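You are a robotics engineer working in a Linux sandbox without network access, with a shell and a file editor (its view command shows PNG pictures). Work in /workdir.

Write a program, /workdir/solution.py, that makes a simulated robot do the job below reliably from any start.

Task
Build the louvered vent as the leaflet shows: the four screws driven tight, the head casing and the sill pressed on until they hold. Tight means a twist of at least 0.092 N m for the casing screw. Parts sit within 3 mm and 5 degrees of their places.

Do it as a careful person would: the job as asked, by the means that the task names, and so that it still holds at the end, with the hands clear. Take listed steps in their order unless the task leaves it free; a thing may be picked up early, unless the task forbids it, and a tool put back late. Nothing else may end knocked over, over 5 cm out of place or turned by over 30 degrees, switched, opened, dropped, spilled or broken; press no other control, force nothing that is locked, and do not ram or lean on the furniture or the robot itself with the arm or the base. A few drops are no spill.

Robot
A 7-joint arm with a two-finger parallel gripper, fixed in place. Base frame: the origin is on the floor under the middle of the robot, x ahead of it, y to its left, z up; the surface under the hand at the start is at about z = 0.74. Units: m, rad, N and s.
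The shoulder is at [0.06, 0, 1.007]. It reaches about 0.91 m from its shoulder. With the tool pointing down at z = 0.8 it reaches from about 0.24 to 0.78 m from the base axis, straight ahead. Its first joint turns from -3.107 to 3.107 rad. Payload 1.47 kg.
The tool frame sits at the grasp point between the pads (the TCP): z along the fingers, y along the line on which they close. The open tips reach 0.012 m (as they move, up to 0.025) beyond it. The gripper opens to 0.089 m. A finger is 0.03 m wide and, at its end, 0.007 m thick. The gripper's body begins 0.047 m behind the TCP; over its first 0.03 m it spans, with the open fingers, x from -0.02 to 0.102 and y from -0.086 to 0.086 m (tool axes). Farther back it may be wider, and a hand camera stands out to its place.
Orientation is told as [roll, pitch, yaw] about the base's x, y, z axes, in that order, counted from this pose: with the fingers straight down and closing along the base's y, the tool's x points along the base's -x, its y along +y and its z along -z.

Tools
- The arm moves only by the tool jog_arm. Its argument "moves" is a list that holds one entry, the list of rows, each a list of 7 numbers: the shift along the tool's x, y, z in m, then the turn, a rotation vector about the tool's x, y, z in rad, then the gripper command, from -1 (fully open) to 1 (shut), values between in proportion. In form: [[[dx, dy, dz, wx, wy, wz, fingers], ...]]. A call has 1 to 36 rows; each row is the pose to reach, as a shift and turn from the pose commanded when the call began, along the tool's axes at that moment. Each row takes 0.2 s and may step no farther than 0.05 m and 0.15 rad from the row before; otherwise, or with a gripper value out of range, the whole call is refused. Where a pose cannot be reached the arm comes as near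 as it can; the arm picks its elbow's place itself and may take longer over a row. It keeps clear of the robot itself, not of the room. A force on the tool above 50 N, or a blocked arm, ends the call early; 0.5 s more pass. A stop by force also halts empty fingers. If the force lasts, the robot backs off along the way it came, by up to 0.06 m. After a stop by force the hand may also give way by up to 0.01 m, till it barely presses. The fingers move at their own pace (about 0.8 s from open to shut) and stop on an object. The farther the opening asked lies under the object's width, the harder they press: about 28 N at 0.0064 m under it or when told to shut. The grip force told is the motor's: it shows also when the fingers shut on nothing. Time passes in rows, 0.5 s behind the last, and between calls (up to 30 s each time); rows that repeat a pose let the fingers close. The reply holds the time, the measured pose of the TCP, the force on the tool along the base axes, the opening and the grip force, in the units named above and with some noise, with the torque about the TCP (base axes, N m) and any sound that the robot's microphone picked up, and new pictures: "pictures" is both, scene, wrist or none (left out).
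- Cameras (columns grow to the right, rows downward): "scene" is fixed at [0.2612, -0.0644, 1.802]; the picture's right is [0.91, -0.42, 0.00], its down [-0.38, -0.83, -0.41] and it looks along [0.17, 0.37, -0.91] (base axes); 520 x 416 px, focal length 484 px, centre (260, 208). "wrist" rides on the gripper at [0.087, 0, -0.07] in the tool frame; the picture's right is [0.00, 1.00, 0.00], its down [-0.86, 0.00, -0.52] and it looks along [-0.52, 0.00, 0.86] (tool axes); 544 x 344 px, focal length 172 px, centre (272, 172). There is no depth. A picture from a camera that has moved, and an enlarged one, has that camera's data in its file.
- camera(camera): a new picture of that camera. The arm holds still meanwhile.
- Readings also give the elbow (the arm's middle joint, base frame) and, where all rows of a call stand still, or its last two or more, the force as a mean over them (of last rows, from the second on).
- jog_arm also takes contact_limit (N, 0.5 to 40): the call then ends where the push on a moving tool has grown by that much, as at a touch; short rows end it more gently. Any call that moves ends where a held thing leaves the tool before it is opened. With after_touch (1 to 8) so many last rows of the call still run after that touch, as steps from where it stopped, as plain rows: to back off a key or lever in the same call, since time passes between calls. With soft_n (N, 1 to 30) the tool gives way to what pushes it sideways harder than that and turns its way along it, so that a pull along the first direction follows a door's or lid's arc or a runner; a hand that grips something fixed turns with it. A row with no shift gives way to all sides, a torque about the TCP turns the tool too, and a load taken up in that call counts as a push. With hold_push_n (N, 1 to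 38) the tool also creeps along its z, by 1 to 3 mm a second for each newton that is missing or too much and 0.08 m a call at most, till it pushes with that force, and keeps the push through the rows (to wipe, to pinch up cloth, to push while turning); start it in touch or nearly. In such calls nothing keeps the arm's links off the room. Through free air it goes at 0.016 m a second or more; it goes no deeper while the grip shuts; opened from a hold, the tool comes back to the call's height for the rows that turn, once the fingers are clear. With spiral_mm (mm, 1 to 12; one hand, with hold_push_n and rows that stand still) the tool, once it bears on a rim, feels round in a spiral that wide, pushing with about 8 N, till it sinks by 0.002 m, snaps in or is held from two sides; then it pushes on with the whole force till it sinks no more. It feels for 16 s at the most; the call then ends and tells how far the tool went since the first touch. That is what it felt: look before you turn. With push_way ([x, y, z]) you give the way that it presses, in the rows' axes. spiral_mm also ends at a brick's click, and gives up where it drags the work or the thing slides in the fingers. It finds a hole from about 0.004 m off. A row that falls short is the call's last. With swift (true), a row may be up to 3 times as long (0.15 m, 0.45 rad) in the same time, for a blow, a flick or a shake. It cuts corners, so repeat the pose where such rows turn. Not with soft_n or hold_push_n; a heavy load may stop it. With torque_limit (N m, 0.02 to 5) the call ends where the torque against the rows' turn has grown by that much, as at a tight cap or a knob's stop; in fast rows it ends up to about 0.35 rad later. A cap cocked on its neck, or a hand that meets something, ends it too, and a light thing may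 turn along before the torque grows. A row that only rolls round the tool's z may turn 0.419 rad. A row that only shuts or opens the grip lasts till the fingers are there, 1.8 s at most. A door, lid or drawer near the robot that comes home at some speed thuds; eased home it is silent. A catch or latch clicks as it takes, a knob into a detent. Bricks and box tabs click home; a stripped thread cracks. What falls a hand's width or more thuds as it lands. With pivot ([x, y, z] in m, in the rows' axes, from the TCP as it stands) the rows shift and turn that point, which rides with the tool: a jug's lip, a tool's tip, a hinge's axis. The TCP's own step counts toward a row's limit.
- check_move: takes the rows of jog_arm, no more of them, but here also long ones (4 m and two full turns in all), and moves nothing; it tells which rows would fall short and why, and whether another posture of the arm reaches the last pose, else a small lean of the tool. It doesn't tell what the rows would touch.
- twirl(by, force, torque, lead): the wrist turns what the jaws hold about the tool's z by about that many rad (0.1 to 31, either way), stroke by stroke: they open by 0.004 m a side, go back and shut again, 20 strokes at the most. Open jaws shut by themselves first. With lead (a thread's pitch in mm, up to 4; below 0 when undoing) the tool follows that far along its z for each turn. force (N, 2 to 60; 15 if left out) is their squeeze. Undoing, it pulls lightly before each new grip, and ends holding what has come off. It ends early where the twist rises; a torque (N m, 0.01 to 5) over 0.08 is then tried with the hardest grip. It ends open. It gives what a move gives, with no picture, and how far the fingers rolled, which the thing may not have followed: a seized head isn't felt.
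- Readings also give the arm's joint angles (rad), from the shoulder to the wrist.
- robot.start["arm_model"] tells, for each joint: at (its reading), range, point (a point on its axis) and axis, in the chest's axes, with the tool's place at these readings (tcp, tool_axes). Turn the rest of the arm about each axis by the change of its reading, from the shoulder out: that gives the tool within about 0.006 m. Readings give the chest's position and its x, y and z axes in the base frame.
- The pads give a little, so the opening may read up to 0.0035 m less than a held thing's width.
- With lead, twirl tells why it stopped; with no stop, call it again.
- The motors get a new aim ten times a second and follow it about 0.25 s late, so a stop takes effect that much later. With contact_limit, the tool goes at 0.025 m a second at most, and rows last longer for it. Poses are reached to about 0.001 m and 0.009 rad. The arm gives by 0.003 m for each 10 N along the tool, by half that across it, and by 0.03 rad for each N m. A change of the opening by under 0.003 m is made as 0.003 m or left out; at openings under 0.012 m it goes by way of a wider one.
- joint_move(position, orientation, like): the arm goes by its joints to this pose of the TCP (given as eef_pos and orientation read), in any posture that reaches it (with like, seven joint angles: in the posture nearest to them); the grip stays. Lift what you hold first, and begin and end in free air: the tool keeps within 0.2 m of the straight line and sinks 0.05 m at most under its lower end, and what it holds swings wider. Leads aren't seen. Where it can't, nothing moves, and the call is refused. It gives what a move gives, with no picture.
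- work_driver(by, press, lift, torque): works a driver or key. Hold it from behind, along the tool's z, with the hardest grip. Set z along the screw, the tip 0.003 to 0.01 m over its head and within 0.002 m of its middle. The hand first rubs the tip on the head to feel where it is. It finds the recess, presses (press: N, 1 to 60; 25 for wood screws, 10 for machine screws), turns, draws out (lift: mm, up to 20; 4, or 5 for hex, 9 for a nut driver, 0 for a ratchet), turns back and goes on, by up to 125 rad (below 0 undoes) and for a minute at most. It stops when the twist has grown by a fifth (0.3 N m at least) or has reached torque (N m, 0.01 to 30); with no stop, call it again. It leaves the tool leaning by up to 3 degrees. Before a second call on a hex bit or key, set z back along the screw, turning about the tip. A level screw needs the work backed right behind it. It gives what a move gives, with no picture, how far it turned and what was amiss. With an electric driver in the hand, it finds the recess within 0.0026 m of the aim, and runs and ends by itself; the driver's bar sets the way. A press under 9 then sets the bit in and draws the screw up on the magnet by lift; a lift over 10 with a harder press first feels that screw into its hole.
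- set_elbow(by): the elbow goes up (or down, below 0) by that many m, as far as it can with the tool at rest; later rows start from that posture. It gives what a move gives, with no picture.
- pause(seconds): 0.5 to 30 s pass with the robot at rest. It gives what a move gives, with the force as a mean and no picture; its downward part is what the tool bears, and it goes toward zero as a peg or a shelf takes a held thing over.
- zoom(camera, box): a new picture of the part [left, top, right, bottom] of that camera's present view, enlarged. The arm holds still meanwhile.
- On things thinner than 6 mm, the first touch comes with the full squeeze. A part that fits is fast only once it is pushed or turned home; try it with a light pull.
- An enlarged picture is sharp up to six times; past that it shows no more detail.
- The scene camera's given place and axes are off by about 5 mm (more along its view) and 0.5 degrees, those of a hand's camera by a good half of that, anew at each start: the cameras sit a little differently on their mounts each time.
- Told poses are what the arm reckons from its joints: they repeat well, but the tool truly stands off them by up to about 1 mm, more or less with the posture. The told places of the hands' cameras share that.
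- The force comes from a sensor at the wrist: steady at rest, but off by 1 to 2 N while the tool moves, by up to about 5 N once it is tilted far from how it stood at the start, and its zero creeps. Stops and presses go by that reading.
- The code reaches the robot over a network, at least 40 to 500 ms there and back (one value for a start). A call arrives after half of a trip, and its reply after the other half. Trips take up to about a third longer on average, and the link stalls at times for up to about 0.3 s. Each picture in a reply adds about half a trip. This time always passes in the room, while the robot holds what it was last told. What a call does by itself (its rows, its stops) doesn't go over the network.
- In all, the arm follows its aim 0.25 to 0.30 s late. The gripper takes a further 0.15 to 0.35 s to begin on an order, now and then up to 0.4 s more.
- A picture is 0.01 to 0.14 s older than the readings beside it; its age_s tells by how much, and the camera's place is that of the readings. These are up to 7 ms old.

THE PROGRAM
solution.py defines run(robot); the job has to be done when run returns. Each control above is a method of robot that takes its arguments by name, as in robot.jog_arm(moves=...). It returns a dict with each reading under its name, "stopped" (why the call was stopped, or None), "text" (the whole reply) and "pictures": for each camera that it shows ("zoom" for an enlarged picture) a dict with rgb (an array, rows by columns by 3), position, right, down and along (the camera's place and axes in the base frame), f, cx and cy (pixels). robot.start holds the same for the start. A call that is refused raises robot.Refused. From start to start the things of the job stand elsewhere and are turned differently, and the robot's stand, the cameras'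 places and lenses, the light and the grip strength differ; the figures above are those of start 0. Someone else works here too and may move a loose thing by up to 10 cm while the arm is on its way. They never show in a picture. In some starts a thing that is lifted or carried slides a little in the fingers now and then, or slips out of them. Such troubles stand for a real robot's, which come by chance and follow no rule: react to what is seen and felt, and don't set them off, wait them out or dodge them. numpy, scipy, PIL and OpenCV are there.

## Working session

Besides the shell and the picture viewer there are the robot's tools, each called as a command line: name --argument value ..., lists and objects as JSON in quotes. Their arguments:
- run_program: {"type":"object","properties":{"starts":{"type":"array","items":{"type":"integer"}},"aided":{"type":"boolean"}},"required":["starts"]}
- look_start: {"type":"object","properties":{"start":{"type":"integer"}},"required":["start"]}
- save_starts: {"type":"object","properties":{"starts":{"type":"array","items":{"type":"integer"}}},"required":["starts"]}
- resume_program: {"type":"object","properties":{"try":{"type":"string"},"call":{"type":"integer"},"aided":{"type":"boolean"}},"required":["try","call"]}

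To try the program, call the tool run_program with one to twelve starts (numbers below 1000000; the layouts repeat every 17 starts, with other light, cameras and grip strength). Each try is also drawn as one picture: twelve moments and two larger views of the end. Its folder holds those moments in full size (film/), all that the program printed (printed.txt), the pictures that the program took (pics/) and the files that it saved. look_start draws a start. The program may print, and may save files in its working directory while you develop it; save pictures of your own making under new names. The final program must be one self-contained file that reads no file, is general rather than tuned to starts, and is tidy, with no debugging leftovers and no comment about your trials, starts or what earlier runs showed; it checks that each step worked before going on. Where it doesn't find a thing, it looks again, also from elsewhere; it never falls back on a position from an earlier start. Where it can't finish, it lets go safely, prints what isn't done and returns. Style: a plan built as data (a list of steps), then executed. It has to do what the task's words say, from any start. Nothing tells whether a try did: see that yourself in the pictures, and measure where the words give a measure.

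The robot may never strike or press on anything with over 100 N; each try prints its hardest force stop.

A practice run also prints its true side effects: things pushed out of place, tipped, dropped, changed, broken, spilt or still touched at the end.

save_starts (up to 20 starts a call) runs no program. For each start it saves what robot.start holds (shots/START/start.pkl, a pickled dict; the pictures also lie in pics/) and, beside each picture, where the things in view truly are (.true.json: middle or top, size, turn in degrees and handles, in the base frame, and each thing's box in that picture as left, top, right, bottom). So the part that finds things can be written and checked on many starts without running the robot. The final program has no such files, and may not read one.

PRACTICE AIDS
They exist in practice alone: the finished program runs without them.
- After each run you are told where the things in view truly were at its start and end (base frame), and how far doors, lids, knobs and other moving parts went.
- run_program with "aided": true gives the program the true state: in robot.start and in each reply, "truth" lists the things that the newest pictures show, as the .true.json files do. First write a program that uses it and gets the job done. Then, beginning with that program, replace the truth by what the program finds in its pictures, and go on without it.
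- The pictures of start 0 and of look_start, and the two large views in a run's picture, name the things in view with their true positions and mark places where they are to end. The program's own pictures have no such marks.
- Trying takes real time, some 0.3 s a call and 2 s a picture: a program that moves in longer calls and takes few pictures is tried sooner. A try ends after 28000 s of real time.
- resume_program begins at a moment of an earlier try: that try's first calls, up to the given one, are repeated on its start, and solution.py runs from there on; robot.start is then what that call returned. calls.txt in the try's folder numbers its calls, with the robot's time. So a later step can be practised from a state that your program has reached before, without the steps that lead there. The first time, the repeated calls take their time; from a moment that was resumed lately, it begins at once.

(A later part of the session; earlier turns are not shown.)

```bash
cd /workdir/dev && sed -n 1,420p p5_job.py
```

```text
# ---------------------------------------------------------------- the job

# Where to look for loose parts, in the frame's axes; the nearest to a part's usual side comes first.
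STATIONS = np.array([(0, -190, 0), (300, -150, 0), (380, 30, 0), (-330, -100, 0)]) * MM
# For each loose part: the search's step and least score, and the picture's half width.
SEARCH = {CASING: (3 * MM, 0.35, 0.27), SILL: (3 * MM, 0.35, 0.22), HEAD: (3 * MM, 0.35, 0.22),
          SCREW: (MM, 0.24, 0.125)}
# For each bar: how high above its foot the fingertips stay, and the places along it (mm) to take it, the best first.
BAR_GRIPS = {CASING: (MM, (15, 25, 5, 40)), SILL: (10 * MM, (10, 20, 0, 35, -15, 50, -35, 65, -50, -65)),
             HEAD: (3 * MM, (8, 0, 20, 35, -15, 50, -35))}
DOWN_GROOVE = unit((-1, 0, -1))
SCREW_LEAN = 55 * DEG
CORNER = 13 * MM
FINGERTIPS = (15 * MM, 7 * MM)


SLAT_FLIPS = [Pose(SLAT.middle, turn(np.pi * axis)) @ Pose(-SLAT.middle) for axis in (0 * Z, Z, X, Y)]
SLAT_LYING = Pose((0, SLAT.height / 2, SLAT.width / 2), turn(X * np.pi / 2))
Grip = namedtuple("Grip", "cost hand held gap width")
Grip.__doc__ = """A way to take a slat: the tool's pose in its axes before and after the jaws shut, and their openings."""


def usual_grips():
    """The ways to take a slat from the rack."""
    for (rank, lean), offset, level in product(enumerate((-20, 20, -10, 10, -30, 30, 40, 50)), (0, 25), (32, 38, 45)):
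        hand = grasp((-offset * MM, 0, level * MM), (lean < 0) * np.pi, lean * DEG, SLAT.width)
        yield Grip(0.03 * rank + offset / 100 + (level - 32) / 25, hand, hand, SLAT.width + 9 * MM, SLAT.width)


def odd_grips():
    """The ways to take a slat that lies anyhow: by its edges, or by its faces, which the jaws may have to turn."""
    for offset, yaw, lean in product((0, 20, -20, 38, -38, 54, -54), (0, np.pi), (0, 20, -20, 40, -40, 60, -60)):
        cost, edge = abs(offset) / 200 + abs(lean) / 200, -CORNER * np.sign(lean)
        for level, roll in product((34, 44), (0, 20, -20, 40, -40)):
            point = np.array([offset, 0, level - abs(lean) / 6]) * MM
            held, pinch = grasp(point, yaw, lean * DEG, SLAT.width, edge), Pose((0, 0, (level + 58) / 2 * MM))
            hand = pinch @ Pose(R=turn(X * roll * DEG)) @ pinch.inv() @ held
            yield Grip(cost + (level - 34) / 50 + abs(roll) / 80, hand, held, (16 + abs(roll) / 2) * MM, SLAT.width)
        for depth, roll in product((-4, 1), (0, 15, -15)):
            width, point = SLAT.height * np.cos(roll * DEG), np.array([offset, 0, depth - abs(roll) / 2]) * MM
            hand = SLAT_LYING.inv() @ grasp(point, yaw, lean * DEG, width, edge, roll * DEG)
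            yield Grip(0.3 + cost + depth / 40 + abs(lean) / 200 + abs(roll) / 50, hand, hand, width + 9 * MM, width)


class Job(Worker):
    def __init__(self, robot):
        super().__init__(robot)
        self.tries = 0
        self.frame = self.rack = self.driver = None
        self.sightings = []
        self.slots, self.grooves = list(range(9)), [*range(1, 9), 0]
        self.target = self.unpushed = None
        self.holes, self.heads = {}, {}
        self.groove_offsets = round_about((0, 0.4), product((0, 2.5, -2.5, 5, -5), (0.4, 1.9, -1.1, 3.4)))

    # ---- getting to know the place

    def find_frame(self):
        scene = camera_of(self.arm.robot.start["pictures"]["scene"])
        model = self.arm.model
        yaw = model.outward(scene.p + scene.z * (TABLE - scene.p[2]) / scene.z[2])
        yaw += (0, 0.35, -0.35, 0.8, -0.8)[self.tries % 5]
        spot = self.on_table(model.shoulder) + 0.48 * heading(yaw)
        self.look_down(spot, 0.455, yaw, 8 * DEG)
        score, frame = self.eye.whole().search(FRAME.faces, spot, 0.5, 4 * MM)[0]
        if score < 0.3:
            raise Trouble("the frame is not in view")
        if frame.y @ (frame.p - model.shoulder) < 0:
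            frame = frame @ Pose(R=turn(Z * np.pi))
        self.frame, self.sightings = frame, []
        self.look_down(frame @ (FRAME_HEIGHT * Z), 0.38)
        if self.sight_holes(14 * MM) < 3:
            raise Trouble("what looked like the frame has no screw holes")
        self.settle_frame()

    def sight_holes(self, reach):
        """Note where the frame's screw holes show from here. Tells how many did."""
        count = len(self.sightings)
        for hole in SCREW_HOLES - HOLE_SHADE * Z:
            view = self.eye.look(self.frame @ hole)
            pixel = view.hole(self.frame @ hole, 4.2 * MM, reach) if view.shows(self.frame @ hole) else None
            if pixel is not None:
                self.sightings.append((view, hole, pixel))
        return len(self.sightings) - count

    def settle_frame(self):
        self.frame, miss = self.eye.calibrate(self.sightings, self.frame)
        self.table = self.frame.p[2]
        self.room.put("table", self.frame, (-2000, 2000, -2000, 2000, -500, 0))
        self.room.put("frame", self.frame, *FRAME_BOXES)
        self.room.put("leaflet", self.frame @ Pose((0, 98 * MM, 0), turn(-26.8 * DEG * X)), (-400, 190, 0, 60, 0, 300))
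        self.room.put("leaflet's foot", self.frame, (-400, 190, 98, 500, 0, 10))
        return miss

    def find_driver(self):
        """Find the electric driver by the cross on its top, and the stand by the hand driver beside it."""
        spots = [self.frame @ (u * MM, v * MM, 0) for u, v in ((280, 100), (300, -50), (430, 100), (150, 150))]
        for spot in ([self.on_table(self.driver.p)] if self.driver else []) + spots:
            for _ in range(2):
                self.look_down(spot + 0.227 * Z, 0.26, slant=20 * DEG)
                view = self.eye.look(spot + 0.227 * Z, 0.14)
                score, pose = view.search(DRIVER.faces, spot, 0.14, MM)[0]
                if score < 0.2:
                    break
                pose, share = self.eye.look((pose + DRIVER_FOOT * Z) @ DRIVER.corners).fit(
                    DRIVER, pose + DRIVER_FOOT * Z, STANDING, 4 * MM)
                if share > 0.6:
                    self.driver = pose
                    return self.place_stand(view)
                spot = self.on_table(pose.p)
        raise Trouble("the electric driver was not found")

    def place_stand(self, view):
        foot = self.on_table(self.driver.p)
        score, other = view.search(HAND_DRIVER_FACES, foot, 0.1, MM)[0]
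        beside = other.p - foot
        if score > 0.3 and 0.06 < np.linalg.norm(beside) < 0.11:
            stand = Pose(foot, axes_from(Z, beside))
            self.room.put("stand", stand, (-55, 139, -35, 35, 0, 70))
            self.room.put("hand driver", other, (-18, 18, -18, 18, 0, 198))
        else:
            self.room.put("stand", Pose(foot, self.frame.R), (-55, 139, -90, 90, 0, 70))
            self.room.put("hand driver", Pose(foot, self.frame.R), (45, 100, -70, 70, 0, 198))
        self.room.put("driver", self.driver, (-22, 22, -22, 22, 60, 221))
        self.room.drop("unseen")

    def calibrate(self):
        """Learn how the camera truly sits from the frame's screw holes, seen from several sides."""
        middle = self.frame @ (FRAME_HEIGHT * Z)
        yaw = self.arm.model.outward(middle)
        for swing, slant, distance in ((80, -10, 0.27), (40, 25, 0.3), (0, 0, 0.22), (-40, 25, 0.3), (-80, -10, 0.27)):
            self.look_down(middle, distance, yaw + swing * DEG, slant * DEG)
            self.sight_holes(10 * MM)
            miss = self.settle_frame()
        if len(self.sightings) < 12 or miss > 0.5 * MM:
            raise Trouble("the frame's holes could not be measured")

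    def relocate_frame(self):
        """Measure the frame anew: it has some play in its fence."""
        self.sightings = []
        self.look_down(self.frame @ (FRAME_HEIGHT * Z), 0.24 + 0.04 * self.tries)
        if self.sight_holes(5 * MM) < 3:
            raise Trouble("the frame's holes are not in view")
        frame, miss = self.eye.locate(self.sightings, self.frame)
        note('   LOCATE',self.frame.local(frame.p)*1000,(frame.yaw-self.frame.yaw)/DEG,miss*1000)
        if miss > MM:
            raise Trouble("the frame's holes could not be measured")
        self.frame = frame

    def find_rack(self):
        for station in np.roll(STATIONS, 1 - self.tries, 0)[:2]:
            spot = self.frame @ station
            self.look_down(spot, 0.42)
            score, pose = self.eye.look(spot, 0.26).search(RACK.faces, spot, 0.2, 3 * MM)[0]
            if score < 0.25:
                continue
            self.look_down(pose.p + 0.06 * Z, 0.3)
            view = self.eye.look(pose @ RACK.corners, 0.03)
            pose = view.search(RACK.faces, pose.p, 0.16, 2 * MM)[0][1]
            pose, share = view.fit(RACK, pose, FLAT, 6 * MM)
            if share > 0.3:
                self.rack = pose
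                self.room.put("rack", pose, *RACK_BOXES)
                for slot in self.slots:
                    self.room.put(f"slat {slot}", self.slot_pose(slot), SLAT.box)
                return
        raise Trouble("the rack of slats was not found")

    # ---- loose parts

    def sight(self, part, spot, count):
        """Likely poses of a part on the free table round a spot, from where the camera is."""
        step, least, span = SEARCH[part]
        found = self.eye.look(spot, span).search(part.faces, spot, span, step, count, max(part.width, 0.03))
        return [pose for score, pose in found
                if score > least and self.room.clearance(pose.p + 3 * MM * Z, skip=["table", "litter"]) > 0]

    def spots_for(self, part):
        """Places where a part was seen: earlier, and then in a survey of the table."""
        leads = self.leads[part]
        if part in self.astray:
            leads.insert(0, self.astray.pop(part))
        while leads:
            yield leads.pop(0)
        for station in STATIONS if part is CASING else np.roll(STATIONS, -1, 0):
            spot = self.frame @ station
            self.look_down(spot, 0.45)
            tiles = [(u, v, 0) for u in (-0.11, 0.11) for v in (-0.06, 0.1)] if part is SCREW else [(0, 0, 0)]
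            for tile in tiles:
                for pose in self.sight(part, spot + self.frame.R @ tile, 4 if part is SCREW else 2):
                    if all(np.linalg.norm(pose.p - lead) > 0.02 for lead in leads):
                        leads.append(pose.p)
            while leads:
                yield leads.pop(0)

    def find(self, part):
        """The pose of a loose part. What lies round it is noted in self.ground."""
        self.ground = None
        for spot in self.spots_for(part):
            self.look_down(spot, 0.33)
            for pose in sorted(self.sight(part, spot, 3), key=lambda pose: np.linalg.norm(pose.p - spot) > 0.03):
                view = self.eye.look(pose @ part.corners, 0.01 + part.length / 40)
                fits = [view.fit(part, way, FLAT, 4 * MM + part.length / 40) for way in (pose, pose @ part.end_for_end)]
                pose, share = max(fits, key=lambda fit: fit[1])
                if share > 0.55:
                    known = self.room.low_boxes() + [pose @ corners for _, corners in part.pieces]
                    self.ground = Ground(self.eye.look(pose.p, Ground.SPAN), pose.p, known)
                    return pose
        raise Trouble(f"no {part.name} was found")

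    def approach(self, part, pose, grip, gap):
        """Hover over a grip and look once more. Gives the part's pose and the grip as they are now."""
        self.leads[part].insert(0, self.on_table(pose.p))
        self.arm.set_gap(gap)
        self.travel(grip + 0.045 * Z)
        now, share = self.eye.look(pose @ part.corners).fit(part, pose, FLAT, 3 * MM)
        if share < 0.4:
            raise Trouble(f"the {part.name} is no longer where it was")
        return now, now @ pose.inv() @ grip

    def best_seat(self, part, hold, places):
        """The best of some poses for a held part, which may be rolled a little for the arm's sake; or None."""
        options = [(abs(roll) * 4, place @ Pose(R=turn(X * roll)))
                   for place in places for roll in np.array([0, 3, -3, 5, -5, 8, -8]) * DEG]
        return best_of(options, lambda pose: self.merit(pose @ hold.inv(), part.width + 0.012, ["frame"]))

    def bar_grip(self, part, pose, places):
        """The best grip and opening for taking a casing or the sill across its width, or None."""
        def merit(option):
            worth = self.untried(option[0]) and self.merit(*option, ["table"])
            seat = worth > 0 and self.best_seat(part, option[0].inv() @ pose, places)
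            return worth * (0.5 + 0.5 * self.merit(seat @ pose.inv() @ option[0], option[1], ["frame"])) if seat else 0

        (depth, offsets), options = BAR_GRIPS[part], []
        for (rank, offset), side, lean, slack in product(enumerate(offsets), (1, -1), (0, 0.3), (0.016, 0.008)):
            grip = grasp(pose @ (side * offset * MM, 0, depth + lean * CORNER), pose.yaw + (side < 0) * np.pi,
                         lean, part.width)
            options.append((0.1 * rank + lean + 20 * (0.016 - slack), (grip, part.width + slack)))
        return best_of(options, merit)

    def take_bar(self, part, places):
        """Take a casing or the sill; one that leaves the fingers no room is first slid aside."""
        for _ in range(3):
            pose = self.find(part)
            choice = self.bar_grip(part, pose, places)
            if choice:
                return self.pinch_bar(part, pose, *choice)
            shifts = [(0, pose @ (part.height * Z), far * pose.R @ way)
                      for way, far in product((Y, -Y, X, -X), (0.02, 0.035, 0.06))]
            self.drag(part, pose, Z, shifts, lambda shift: 1 if self.bar_grip(part, pose + shift, places) else 0.1)
        raise Trouble(f"the {part.name} does not come to lie where it can be taken")

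    def pinch_bar(self, part, pose, grip, gap):
        pose, grip = self.approach(part, pose, grip, gap)
        self.glide(grip + 0.035 * Z)
        if self.feel(grip) > 3 * MM or not self.shut_on(part, self.arm.tool.inv() @ pose, part.width - 4 * MM, part.width + 3 * MM):
            self.tried.append(grip)
            self.rise(0.05)
            raise Trouble(f"the fingers missed the {part.name}")
        self.hold.p[1] = 0
        self.leads[part].pop(0)
        self.rise(0.06)

    def seat(self, places):
        """Lower the held part onto its pegs, in one of the poses that are right for it, and let go."""
        part = self.part
        place = self.best_seat(part, self.hold, places)
        if place is None:
            raise Trouble(f"no way to set down the {part.name}")
        self.travel(place @ self.hold.inv() + 0.04 * Z)
        self.arm.sounds.clear()
        for attempt, (du, dv) in enumerate(((0, 0), (0, 0), (1.5, 0), (-1.5, 0), (0, 1.5), (0, -1.5), (3, 0), (-3, 0))):
            if attempt == 1:
                self.gauge(place + PEG_HEIGHT * Z + 7 * MM * place.x)
            goal = place @ self.hold.inv() + self.frame.R @ (du * MM, dv * MM, 0)
            self.glide(goal + (12 * MM if attempt else PEG_HEIGHT + SLIDE) * Z)
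            unloaded = self.arm.force[2]
            short = self.feel(goal - 2 * MM * Z, step=2.5 * MM) - 2 * MM
            while short > 2.5 * MM and self.arm.force[2] < unloaded + 7:
                self.arm.move(self.arm.aim - 1.5 * MM * Z)
                self.check_hold()
                short = self.arm.tool.p[2] - goal.p[2]
            if short <= 2.5 * MM:
                self.let_go(part.width + 0.012)
                return self.rise(0.045)
            self.rise(12 * MM)
        self.rise(0.03)
        raise Trouble(f"the {part.name} does not go onto its pegs")

    # ---- slats

    def slot_pose(self, slot):
        return self.rack @ Pose((0, RACK_SLOTS[slot], SLAT_FOOT))

    def slat_pose(self, groove, depth):
        """The pose of a slat whose lower edge is a depth into a groove."""
        mouth = Pose((GROOVE_MOUTHS[groove], 0, FRAME_HEIGHT), axes_from(-DOWN_GROOVE, Y))
        return self.frame @ (mouth + depth * DOWN_GROOVE)

    def room_to_insert(self, grip, groove, depth):
        worth = 1.0
        for way in (depth, -0.045):
            if worth > 0:
                goal = self.slat_pose(groove, way) @ grip.held
                worth = min(worth, self.merit(goal, grip.width + 6 * MM, ["litter"], 2 * MM))
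        return worth

    def target_for(self, grip):
        """The first empty groove to which a slat can be brought in a grip, and how deep; None if there is none."""
        targets = [(groove, depth) for groove in self.grooves for depth in (24 * MM, 18 * MM)]
        return next((target for target in targets if self.room_to_insert(grip, *target) > 0.3), None)

    def grip_slat(self, pose, grip):
        """Shut the fingers on a slat, from a little way off."""
        goal = pose @ grip.hand
        if self.feel(goal) < 4 * MM:
            hold = self.arm.tool.inv() @ goal @ grip.held.inv()
            if self.shut_on(SLAT, hold, 0.9 * grip.width - 2 * MM, 1.05 * grip.width + 2 * MM):
                self.hold.p[1] -= (self.hold @ SLAT.middle)[1]
                return True
        return False

    def take_slat(self):
        slot, groove = self.slots[0], self.grooves[0]
        self.target = groove, 24 * MM if 0 < groove < 8 else 18 * MM

        def merit(option):
            pose, grip = option
            worth = min(self.merit(pose @ grip.hand, grip.gap, [f"slat {slot}"], 1.5 * MM),
                        self.room_to_insert(grip, *self.target))
            return worth > 0 and worth * self.nearness(pose @ grip.hand, self.slat_pose(*self.target) @ grip.hand)

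        options = [(grip.cost, (self.slot_pose(slot) @ flip, grip)) for grip in usual_grips() for flip in SLAT_FLIPS[:2]]
        pose, grip = self.choose(options, "take a slat", merit)
        self.arm.set_gap(grip.gap)
        self.travel(pose @ grip.hand + 0.045 * Z)
        self.glide(pose @ grip.hand + 0.03 * Z)
        taken = self.grip_slat(pose, grip)
        self.room.drop(f"slat {self.slots.pop(0)}")
        self.rise(0.082)
        if not taken:
            self.astray[SLAT] = self.on_table(pose.p)
            raise Trouble("the fingers missed the slat")

    def retrieve_slat(self):
        """Find a slat that went astray and take it up, unless it sits in a pair of grooves."""
        slots = {slot: self.slot_pose(slot) for slot in range(9) if slot not in self.slots}
        grooves = [self.slat_pose(groove, depth) for groove in self.grooves for depth in (0.03, GROOVE_LENGTH)]
        for _ in range(4):
            found = self.find_astray(SLAT, ("slat", "frame's louver"), [*slots.values(), *grooves])
            for slot, pose in slots.items():
                if np.all(np.abs(pose.local(found @ SLAT.bulk) - SLAT.middle) < SLAT.half + 0.01) and self.tries % 3:
                    self.slots.insert(0, slot)
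                    return self.take_slat()
            for groove in self.grooves:
                spread = np.abs(self.slat_pose(groove, 0).local(found @ SLAT.bulk))
                if np.all(spread < (0.069, 0.0065, 0.07)) and self.tries % 3:
                    self.unpushed = groove
                    return None
            if len(self.tried) < 2 and self.take_stray_slat(found):
                return None
            self.tried.clear()
            self.drag_slat(found if found.y[2] > 0 else found @ SLAT_FLIPS[1])
        raise Trouble("the slat does not come to lie where it can be taken")

    def take_stray_slat(self, found):
        """Take a slat as it lies, if possible so that it can be put in at once. Tells whether there was a way."""
        def merit(option):
            pose, grip = option
            worth = self.untried(pose @ grip.hand) and self.room_to_take(pose @ grip.hand, grip.gap)
            return worth > 0 and worth * (1 if self.target_for(grip) else 0.4)

        with self.room.having("stray", found, SLAT.box):
            choice = best_of([(grip.cost / 2, (found @ flip, grip)) for grip in odd_grips() for flip in SLAT_FLIPS], merit)
            if choice is None:
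                return False
            pose, grip = choice
            self.target, goal = self.target_for(grip), pose @ grip.hand
            note("   GRIP", grip.cost, grip.gap, self.frame.R.T @ goal.z, grip.hand.p * 1000, self.target)
            self.arm.set_gap(grip.gap)
            self.travel(goal - 0.04 * goal.z)
        unloaded = self.arm.force
        self.tried.append(goal)
        if not self.grip_slat(pose, grip):
            self.glide(goal - 0.04 * goal.z)
            raise Trouble("the fingers missed the slat")
        self.draw_out(unloaded)
        self.tried.clear()
        return True

    def drag_slat(self, pose):
        """Slide a slat to where it lies more freely."""
        sides = pose @ (np.array([(x, 0, z) for x in range(-50, 51, 25) for z in (-9, 67)]) * MM)

        def freedom(shift):
            return np.mean([np.clip(min(self.room_for(side[None] + shift, 0, ["table"])) / 0.01, 0.1, 1)
                            for side in sides])

        shifts = [(0.1 * (0.3 - back), pose @ (SLAT.middle + SLAT.half * (Y - back * way)), far * pose.R @ way)
                  for way, far, back in product((X, -X, Z, -Z), (0.03, 0.055, 0.085), (0, 0.3))]
        self.drag(SLAT, pose, pose.y, shifts, freedom)

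    def lay_slat_aside(self):
        """Lay the held slat flat on the rack, or across the slats in it, with an edge standing out for a new grip."""
        across = len(self.slots) > 4
        bed = RACK_SLOTS[self.slots] if across else np.delete(RACK_SLOTS, self.slots)
        level, rim = (SLAT_FOOT + SLAT.height, 0.04) if across else (RACK_HEIGHT, 0.055)
        options = []
        for side, quarter, flip, share in product((1, -1), (1, 3), SLAT_FLIPS[:2], (0, 0.3, 0.5, 0.7, 1)):
            middle = self.rack @ (side * rim * (share == 0), bed.mean(), level)
            flat = Pose(R=turn(Z * (self.rack.yaw + quarter * np.pi / 2))) @ SLAT_LYING @ flip
            pose = Pose(R=turn(share * turn_between((flat @ self.hold.inv()).z, -Z))) @ flat
            options.append((share - np.linalg.norm(middle - self.frame.p), pose + middle - (pose @ SLAT.corners)[:, 2].min() * Z))
        gap = self.grip_gap + 0.012
        pose = self.choose(options, "lay the slat down",
                           lambda pose: self.merit(pose @ self.hold.inv() + 3 * MM * Z, gap, ["litter"], 2 * MM))
        self.lay_down(pose, gap)
        self.astray[SLAT] = self.on_table(pose @ SLAT.middle)
```

```bash
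cd /workdir/dev && sed -n 421,836p p5_job.py
```

```text
    def insert_slat(self):
        groove, depth = self.target
        self.travel(self.slat_pose(groove, -0.045) @ self.hold.inv())
        for offset in self.groove_offsets:
            hand = Pose(np.r_[offset, 0] * MM) @ self.hold.inv()
            self.glide(self.slat_pose(groove, -SLIDE) @ hand)
            if self.feel(self.slat_pose(groove, depth) @ hand) < min(9 * MM, depth - 0.012):
                if SLAT not in self.astray:
                    self.groove_offsets = round_about(offset, self.groove_offsets)
                by_edges, self.unpushed = self.grip_gap > 0.03, groove
                self.let_go(self.grip_gap + 6 * MM)
                return self.glide(self.arm.aim - 0.035 * (self.arm.aim.z if by_edges else self.frame.R @ DOWN_GROOVE))
        self.glide(self.slat_pose(groove, -0.045) @ hand)
        self.target = None
        raise Trouble("the slat does not go into its grooves")

    def push_slat(self, groove, offset):
        """Push a slat down its grooves with shut fingers. Tells how far short of home it ended."""
        home = self.slat_pose(groove, GROOVE_LENGTH)
        options = []
        for (rank, lean), roll in product(enumerate(np.array([20, -20, 30, -30, 40, -40]) * DEG), (23, 35)):
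            side = np.sign(lean)
            hand = grasp((offset, 0, SLAT.height), (lean < 0) * np.pi, lean, 0, -side * CORNER, -side * roll * DEG)
            options.append((0.05 * rank + (roll - 23) / 40, home @ hand))
        goal = self.choose(options, "push the slat",
                           lambda pose: min(self.merit(pose + out * home.z, MM, ["frame"]) for out in (0, 0.055)))
        self.arm.set_gap(0)
        self.travel(goal + 0.055 * home.z)
        short = self.feel(goal - 5 * MM * home.z, 6) - 5 * MM
        self.glide(goal + 0.055 * home.z)
        return short

    def fit_slat(self):
        if self.unpushed is None and self.part is not SLAT:
            self.retrieve_slat() if SLAT in self.astray else self.take_slat()
        if self.part is SLAT and self.target is None:
            self.lay_slat_aside()
            self.retrieve_slat()
        if self.part is SLAT:
            if self.target is None:
                raise Trouble("the slat cannot be put in as it is held")
            self.insert_slat()
        groove = self.unpushed
        shorts = [self.push_slat(groove, 0)]
        if shorts[0] > 3 * MM:
            shorts = [self.push_slat(groove, offset) for offset in (0.035, -0.035, 0)]
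        self.unpushed, home = None, self.slat_pose(groove, GROOVE_LENGTH)
        if np.abs(shorts).max() > 3 * MM:
            self.astray[SLAT] = self.on_table(home @ SLAT.middle)
            raise Trouble("the slat is not home in its grooves")
        self.astray.pop(SLAT, None)
        self.grooves.remove(groove)
        self.room.put(f"frame's louver {groove}", home, SLAT.box)

    # ---- casings

    def fit_casing(self, v):
        places = [self.frame @ Pose.flat(0, v * MM, FRAME_HEIGHT, yaw) for yaw in (0, np.pi)]
        if self.part is not CASING:
            self.take_bar(CASING, places)
        self.seat(places)
        self.room.put(f"frame's casing {v}", self.frame, (-144, 144, v - 16, v + 16, 50, 63))

    def check_casing(self, v):
        """Measure a casing's two screw holes, which have to lie over the frame's."""
        for screw in np.flatnonzero(SCREW_HOLES[:, 1] * v > 0):
            place = self.frame @ (SCREW_HOLES[screw] + CASING.height * Z)
            self.look_down(place, 0.2, slant=0.2 * self.tries)
            view = self.eye.look(place)
            pixel = view.hole(place, 5.4 * MM, 3 * MM)
            if pixel is None or np.linalg.norm(view.at_height(pixel, place[2]) - place) > 2 * MM:
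                raise Trouble("the casing's hole is not over the frame's")
            self.holes[screw] = view.at_height(pixel, place[2])

    # ---- screws

    @staticmethod
    def screw_grip(pose):
        """The grip on a screw's head that leaves its shank free."""
        return grasp(pose.p, pose.yaw, SCREW_LEAN, SCREW.width, -CORNER)

    def pinch_screw(self, pose, grip, gap, least, skew=0.0):
        """Take a screw off the table. The jaws turn one that lies askew between them."""
        note('   PINCH', gap, skew / DEG, np.degrees(np.arccos(-grip.z[2])))
        pose, grip = self.approach(SCREW, pose, grip, gap)
        self.glide(grip + 10 * MM * Z)
        short = self.feel(grip - 3 * MM * Z, 2, 2 * MM) - 3 * MM
        self.arm.move(self.arm.aim + MM * Z)
        hold = self.arm.tool.inv() @ (Pose(pose.p + short * Z, turn(Z * skew) @ pose.R))
        if short > 3.5 * MM or not self.shut_on(SCREW, hold, least, gap - 3 * MM):
            self.tried.append(grip)
            self.rise(0.04)
            raise Trouble("the fingers missed the screw")
        self.hold.p[1] = 0
        self.leads[SCREW].pop(0)
        self.rise(0.01)

    def head_merit(self, pose, gap=0.02):
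        return self.untried(self.screw_grip(pose)) and self.merit(self.screw_grip(pose), gap, ["table"])

    def take_screw(self):
        """Take a screw by its head; one that lies awkwardly is first shifted to where there is room."""
        for _ in range(5):
            pose = self.find(SCREW)
            for gap in (0.02, 0.015):
                if self.head_merit(pose, gap) > 0.3:
                    return self.pinch_screw(pose, self.screw_grip(pose), gap, 6.5 * MM)
            options = []
            for skew, way, lean, slack in product((0, 25, -25), (0, 180), (0, 20, -20, 40, 55), (11, 6)):
                across = abs(np.sin(skew * DEG))
                point, gap = pose @ (0.0115 * across * X), SCREW.width + slack * MM + 0.02 * across
                for edge in [-CORNER * np.sign(lean)] if lean else [0, -0.01, 0.01]:
                    grip = grasp(point, pose.yaw + (skew + way) * DEG, lean * DEG, SCREW.width, edge)
                    cost = 0.7 * across + abs(lean) / 250 + 5 * abs(edge) + 0.02 * (11 - slack)
                    options.append((cost, (grip, gap, skew * DEG)))
            choice = best_of(options, lambda option: self.untried(option[0]) and self.merit(*option[:2], ["table"]))
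            if choice is None:
                self.sweep_screw(pose)
            else:
                self.shift_screw(pose, *choice)
        raise Trouble("the screw does not come to lie where it can be taken")

    def room_to_lie(self, pose):
        """The merit of a pose on the table for a screw."""
        if not self.ground.bears(pose @ (2 * SCREW.bulk)):
            return -1.0
        return min(self.ground.clearance(pose @ SCREW.bulk, 0.008),
                   self.room.clearance(pose @ SCREW.bulk, 0.008, ["table", "litter"])) / 0.015

    def bed_for_screw(self, held, hold, gap):
        """A pose on the ground in view where a screw can be laid down and then be taken by its head, or None."""
        def merit(pose):
            worth = self.room_to_lie(pose)
            if worth > 0:
                worth = min(worth, self.merit(pose @ hold.inv(), gap, ["table"]))
            return min(worth, 2 * self.head_merit(pose) - 1.1) if worth > 0 else worth

        middle, options = self.on_table(self.ground.middle), []
        for dx, dy, yaw in product(*[np.linspace(-0.12, 0.12, 9)] * 2, np.arange(-6, 6) * np.pi / 6):
            pose = Pose.flat(*(middle + (dx, dy, 0)), held.yaw + yaw)
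            options.append((3 * np.hypot(dx, dy) + abs(yaw) / 20, pose))
        return best_of(options, merit)

    def shift_screw(self, pose, grip, gap, skew):
        """Take a screw as it lies and lay it down better: close by, or else in front of the frame."""
        held, here = Pose(pose.p, turn(Z * skew) @ pose.R), self.ground
        bed = self.bed_for_screw(held, grip.inv() @ held, gap)
        if bed is None:
            front = self.frame @ (STATIONS[0] + 0.1 * X)
            self.look_down(front, 0.33)
            self.ground = Ground(self.eye.look(front, Ground.SPAN), front, self.room.low_boxes())
            bed = self.bed_for_screw(held, grip.inv() @ held, gap)
        if bed is None:
            self.ground = here
            return self.sweep_screw(pose)
        there, self.ground = self.ground, here
        self.pinch_screw(pose, grip, gap, 3 * MM, skew)
        self.ground = there
        self.lay_down(bed, min(gap, self.grip_gap + 0.008))
        self.leads[SCREW].insert(0, bed.p)

    def sweep_screw(self, pose):
        """Push a screw toward the front of the frame with an edge of the shut fingers."""
        def merit(option):
            start, shift = option
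            worth = self.untried(start) and self.room_to_lie(pose + shift)
            for share in np.linspace(0, 1, 7):
                if worth > 0:
                    worth = min(worth, self.merit(start + share * shift, MM, ["table"], 6 * MM))
            return worth

        middle, options = self.on_table(pose @ SCREW.middle), []
        for swing, side, tilt, aside in product(range(24), range(4), np.array([0, 15, 30, 40]) * DEG, (0, 0.6, -0.6)):
            way, (ahead, across) = heading(self.frame.yaw + swing * 15 * DEG), np.roll(FINGERTIPS, side)
            back = ((middle - pose @ SCREW.corners) @ way).max() + 4 * MM + SCREW.height * np.tan(tilt)
            R = turn(np.cross(Z, way) * tilt) @ axes_from(-Z, turn(Z * side * np.pi / 2) @ way)
            edge = ahead * (way * np.cos(tilt) - Z * np.sin(tilt)) + finger_reach(0) * R[:, 2]
            start = Pose(middle - back * way + aside * across * np.cross(Z, way) - edge, R)
            for far in (0.12, 0.08, 0.05):
                gain = far * way @ unit(self.frame @ STATIONS[0] - middle)
                options.append((tilt / 2 + abs(aside) / 2 + 40 * ahead - 8 * gain, (start, far * way)))
        start, shift = self.choose(options, "take or shift the screw", merit)
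        note("   SWEEP", self.frame.R.T @ shift * 1000, self.frame.R.T @ start.z, merit((start, shift)))
        self.tried.append(start)
        self.arm.set_gap(0)
        self.travel(start + 0.015 * Z)
        self.feel(start - 3 * MM * Z, 2, 2 * MM)
        self.arm.move(self.arm.aim + MM * Z)
        self.feel(self.arm.aim + shift, 5)
        self.leads[SCREW].insert(0, self.on_table(self.arm.tool @ (finger_reach(0) * Z) + 0.02 * unit(shift)))
        self.rise(0.03)

    def stand_screw(self, screw):
        if self.part is not SCREW:
            self.take_screw()
        hole = self.holes[screw]

        def tool_for(upright):
            return upright @ (self.hold @ SCREW_TIP).inv()

        options = [(abs(swing) / 10, Pose(hole, axes_from(heading(self.arm.model.outward(hole) + swing), -Z)))
                   for swing in np.arange(-6, 6) * np.pi / 6]
        upright = self.choose(options, "stand the screw", lambda pose: self.merit(tool_for(pose), 0.02, ["frame"]))
        self.travel(tool_for(upright) + 0.025 * Z)
        grid = sorted(((a, b) for a in range(-3, 4) for b in range(-1, 2)), key=lambda ab: np.hypot(ab[0], 1.7 * ab[1]))
        for along, across in grid:
            goal = tool_for(upright) + 1.2 * MM * (along * upright.z + across * upright.y)
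            self.glide(goal + 4 * MM * Z)
            if self.feel(goal - 7 * MM * Z, 2.5, MM) < 3 * MM:
                break
            self.glide(self.arm.aim + (goal.p[2] + 4 * MM - self.arm.aim.p[2]) * Z)
        else:
            self.rise(0.03)
            raise Trouble("the screw does not go into its hole")
        self.let_go(0.02)
        self.glide(self.arm.aim - 0.04 * self.arm.aim.z)
        self.room.put(f"screw {screw}", Pose(hole), (-5, 5, -5, 5, 0, 16))
        self.look_down(hole + SCREW_STANDS * Z, 0.2)
        head, share = self.eye.look(hole + SCREW_STANDS * Z).fit(STANDING_HEAD, Pose(hole), (2 * MM, 2 * MM, 0, 0, 0, 0), 2 * MM)
        if share < 0.6:
            self.room.drop(f"screw {screw}")
            raise Trouble("the screw does not stand in its hole")
        self.heads[screw] = head.p

    def take_driver(self):
        self.find_driver()
        middle, options = self.driver @ (DRIVER_GRIP * Z), []
        for side, skew, lean in product(range(4), (0, 5, -5, 10, -10, 15, -15), (-40, -30, -20, -50, -60)):
            hand = grasp(middle, self.driver.yaw + (90 * side + skew) * DEG, lean * DEG, DRIVER.width)
            options.append((abs(skew) / 30 + abs(lean + 40) / 60, Pose(middle, hand.R)))
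        grip = self.choose(options, "take the driver",
                           lambda grip: min(self.merit(grip + rise * Z, 0.07, ["driver"]) for rise in (0, 0.09)))
        self.arm.set_gap(0.07)
        self.travel(grip - 0.08 * grip.z)
        pose, share = self.eye.look(self.driver @ DRIVER.corners).fit(DRIVER, self.driver, STANDING, 4 * MM)
        if share < 0.5 or np.linalg.norm(pose @ (DRIVER_GRIP * Z) - middle) > 7 * MM:
            raise Trouble("the driver is no longer where it was")
        hold = grip.inv() @ Pose(self.driver.p, axes_from(Z, grip.x))
        if self.feel(grip) > 4 * MM or not self.shut_on(DRIVER, hold, 38 * MM, 46 * MM):
            self.glide(grip - 0.08 * grip.z)
            raise Trouble("the fingers missed the driver")
        self.room.drop("driver")
        self.glide(self.arm.aim + 0.09 * Z, step=0.01)

    def hover_driver(self, points, skip):
        """Bring the held driver upright over the first of some points. Gives its pose with the tip at that point."""
        def merit(yaw):
            goals = [Pose.flat(*point, yaw) @ self.hold.inv() for point in points]
            worth = min(self.merit(goal, skip=skip) for goal in goals)
            return worth * self.nearness(goals[0]) if worth > 0 else worth

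        options = [(abs(np.sin(swing)) / 8, self.frame.yaw + swing) for swing in np.arange(24) * np.pi / 12]
        pose = Pose.flat(*points[0], self.choose(options, "bring the driver there", merit))
        self.travel(pose @ self.hold.inv() + 0.045 * Z)
        return pose

    def measure_bit(self, pose):
        """Learn where the bit's tip is: its height by a light touch on a casing, the rest from a picture."""
        self.gauge(pose)
        driver = self.arm.tool @ self.hold
        tip, score = self.eye.look(driver.p, 0.02).point(BIT_SIDE, driver.p, (7, 7, 12, 25)[self.tries % 4] * MM)
        note("   BIT", score, driver.local(tip) * 1000, self.hold.inv().p * 1000)
        if score > 0.4:
            self.hold = self.arm.tool.inv() @ Pose(tip, axes_from(driver @ (DRIVER_GRIP * Z) - tip, driver.x))
        self.rise(0.025)

    def run_driver(self):
        """Press the driver down, which runs it, till its clutch clicks or it sinks no more. Tells which."""
        untwisted, still = self.arm.moment[2], 0
        self.arm.sounds.clear()
        for push in (8, 10, 10, 10, 10, 12, 12, 12):
            height = self.arm.tool.p[2]
            self.arm.bear_down(push, 9)
            still = still + 1 if height - self.arm.tool.p[2] < 0.5 * MM else 0
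            if self.arm.heard("click") or still == 3:
                break
        tight, tip = self.arm.heard("click"), Pose(self.arm.aim @ self.hold.p)
        self.arm.move(self.arm.aim + 3 * MM * Z)
        for _ in range(8):
            twist = self.arm.moment[2] - untwisted
            if abs(twist) < 0.05:
                break
            self.arm.move(tip @ Pose(R=turn(Z * np.clip(twist / 18, -0.02, 0.02))) @ tip.inv() @ self.arm.aim)
        self.arm.ease_off(0.03, step=0.005)
        self.check_hold()
        return tight

    def drive_screw(self, screw):
        if self.part is not DRIVER:
            self.take_driver()
        head = self.heads[screw]
        beside = head - np.sign(SCREW_HOLES[screw, 0]) * (0.045 + 0.005 * self.tries) * self.frame.x
        pose = self.hover_driver([beside, head], ["frame", f"screw {screw}"])
        self.measure_bit(pose)
        for offset in ring(2.2 * MM, 4 if self.tries else 0):
            goal = Pose(head + offset, pose.R) @ self.hold.inv()
            self.glide(goal + (SCREW_STANDS + 8 * MM) * Z)
            touch = self.feel(goal + 4 * MM * Z, 3, 2.5 * MM) + 4 * MM
            note("drive", offset, touch)
            if (touch > 6 * MM or self.tries > 1) and self.run_driver():
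                return self.room.drop(f"screw {screw}")
            self.glide(goal + (SCREW_STANDS + 8 * MM) * Z)
        raise Trouble("the screw is not tight")

    def return_driver(self):
        mouth = self.on_table(self.driver.p) + STAND_HEIGHT * Z
        pose = self.hover_driver([mouth], ["stand"])
        goal = pose @ self.hold.inv()
        for offset in ring((2.5 + 2.5 * (self.tries % 3)) * MM, 6 + 4 * (self.tries % 3)):
            self.glide(goal + offset + 0.03 * Z)
            short = self.feel(goal + offset - (STAND_HEIGHT - DRIVER_FOOT + 3 * MM) * Z, 3)
            note("return", short)
            if short < 0.04:
                break
            self.glide(goal + offset + 0.03 * Z)
        else:
            raise Trouble("the driver does not go into its stand")
        self.let_go(0.07)
        self.glide(self.arm.aim - 0.08 * self.arm.aim.z)
        self.room.put("driver", self.driver, (-22, 22, -22, 22, 60, 221))

    # ---- the sill and the head casing

    def fit_sill(self):
        places = [self.frame @ Pose.flat(-0.156, 0, FRAME_HEIGHT, yaw) for yaw in (np.pi / 2, -np.pi / 2)]
        if self.part is not SILL:
            self.take_bar(SILL, places)
        self.seat(places)
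        self.room.put("sill", self.frame, (-168, -144, -98, 98, 50, 78))

    def fit_head(self):
        places = [self.frame @ Pose.flat(0.1644, 0, FRAME_HEIGHT, -np.pi / 2)]
        if self.part is not HEAD:
            self.take_bar(HEAD, places)
        self.seat(places)
        self.room.put("head casing", self.frame, (144, 185, -98, 98, 50, 81))

    def press(self, part, u):
        """Press a part that sits on its pegs till it snaps home."""
        top = self.frame @ (u * MM, 0, FRAME_HEIGHT + part.height)
        options = [(abs(swing) / 10, grasp(top, self.frame.yaw + np.pi / 2 + swing, 0, 0)) for swing in np.arange(-3, 4) * np.pi / 6]
        goal = self.choose(options, f"press the {part.name}", lambda pose: self.merit(pose, MM, ["frame", part.name]))
        self.travel(goal + 0.025 * Z)
        self.arm.set_gap(0)
        self.glide(goal + 0.01 * Z)
        high = self.feel(goal - 4 * MM * Z, step=2 * MM) - 4 * MM
        for push in (24, 28, 32, 36):
            self.arm.bear_down(push, 4)
            if self.arm.heard("snap"):
                break
        note("press", high, push)
        self.arm.ease_off(0.04)
        if not self.arm.heard("snap"):
            raise Trouble(f"the {part.name} did not snap home")

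    def stand_clear(self):
        self.look_down(self.frame.p, 0.42)
        self.eye.look(self.frame @ FRAME.corners, 0.03)

    def recover(self):
        """Ease off whatever the hand touches, and note whether it still holds its part."""
        self.arm.move(self.arm.aim + 0.02 * Z, contact_limit=10)
        try:
            self.check_hold()
        except Trouble as trouble:
            print(trouble)


TRIES = 8
PLAN = [
    ("find the frame", Job.find_frame),
    ("find the drivers", Job.find_driver),
    ("measure the frame", Job.calibrate),
    ("find the slats", Job.find_rack),
    *[(f"slat {slat}", Job.fit_slat) for slat in (1, 2)],
    ("measure the frame again", Job.relocate_frame),
    *[(f"slat {slat}", Job.fit_slat) for slat in range(3, 10)],
    ("measure the frame once more", Job.relocate_frame),
    ("far side casing", Job.fit_casing, 74),
    ("check the far side casing", Job.check_casing, 74),
    ("near side casing", Job.fit_casing, -74),
    ("check the near side casing", Job.check_casing, -74),
    *[(f"stand screw {screw + 1}", Job.stand_screw, screw) for screw in range(4)],
    *[(f"drive screw {screw + 1}", Job.drive_screw, screw) for screw in range(4)],
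    ("put the driver back", Job.return_driver),
    ("set the sill on", Job.fit_sill),
    ("press the sill", Job.press, SILL, -156),
    ("set the head casing on", Job.fit_head),
    ("press the head casing", Job.press, HEAD, 156),
    ("stand clear", Job.stand_clear),
]


def carry_out(job, step):
    """Do one step of the plan, trying again where it fails. Tells whether it was done."""
    what, action, *arguments = step
    job.tried.clear()
    for job.tries in range(TRIES):
        job.ground = None
        try:
            action(job, *arguments)
            return True
        except (Trouble, job.arm.robot.Refused) as trouble:
            print(f"{what}: {trouble}")
            job.recover()
    return False


def run(robot):
    job = Job(robot)
    for index, step in enumerate(PLAN):
        if not carry_out(job, step):
            print("Not done:", PLAN[index][0], "and the steps after it")
            return
    print("The vent is built.")
```

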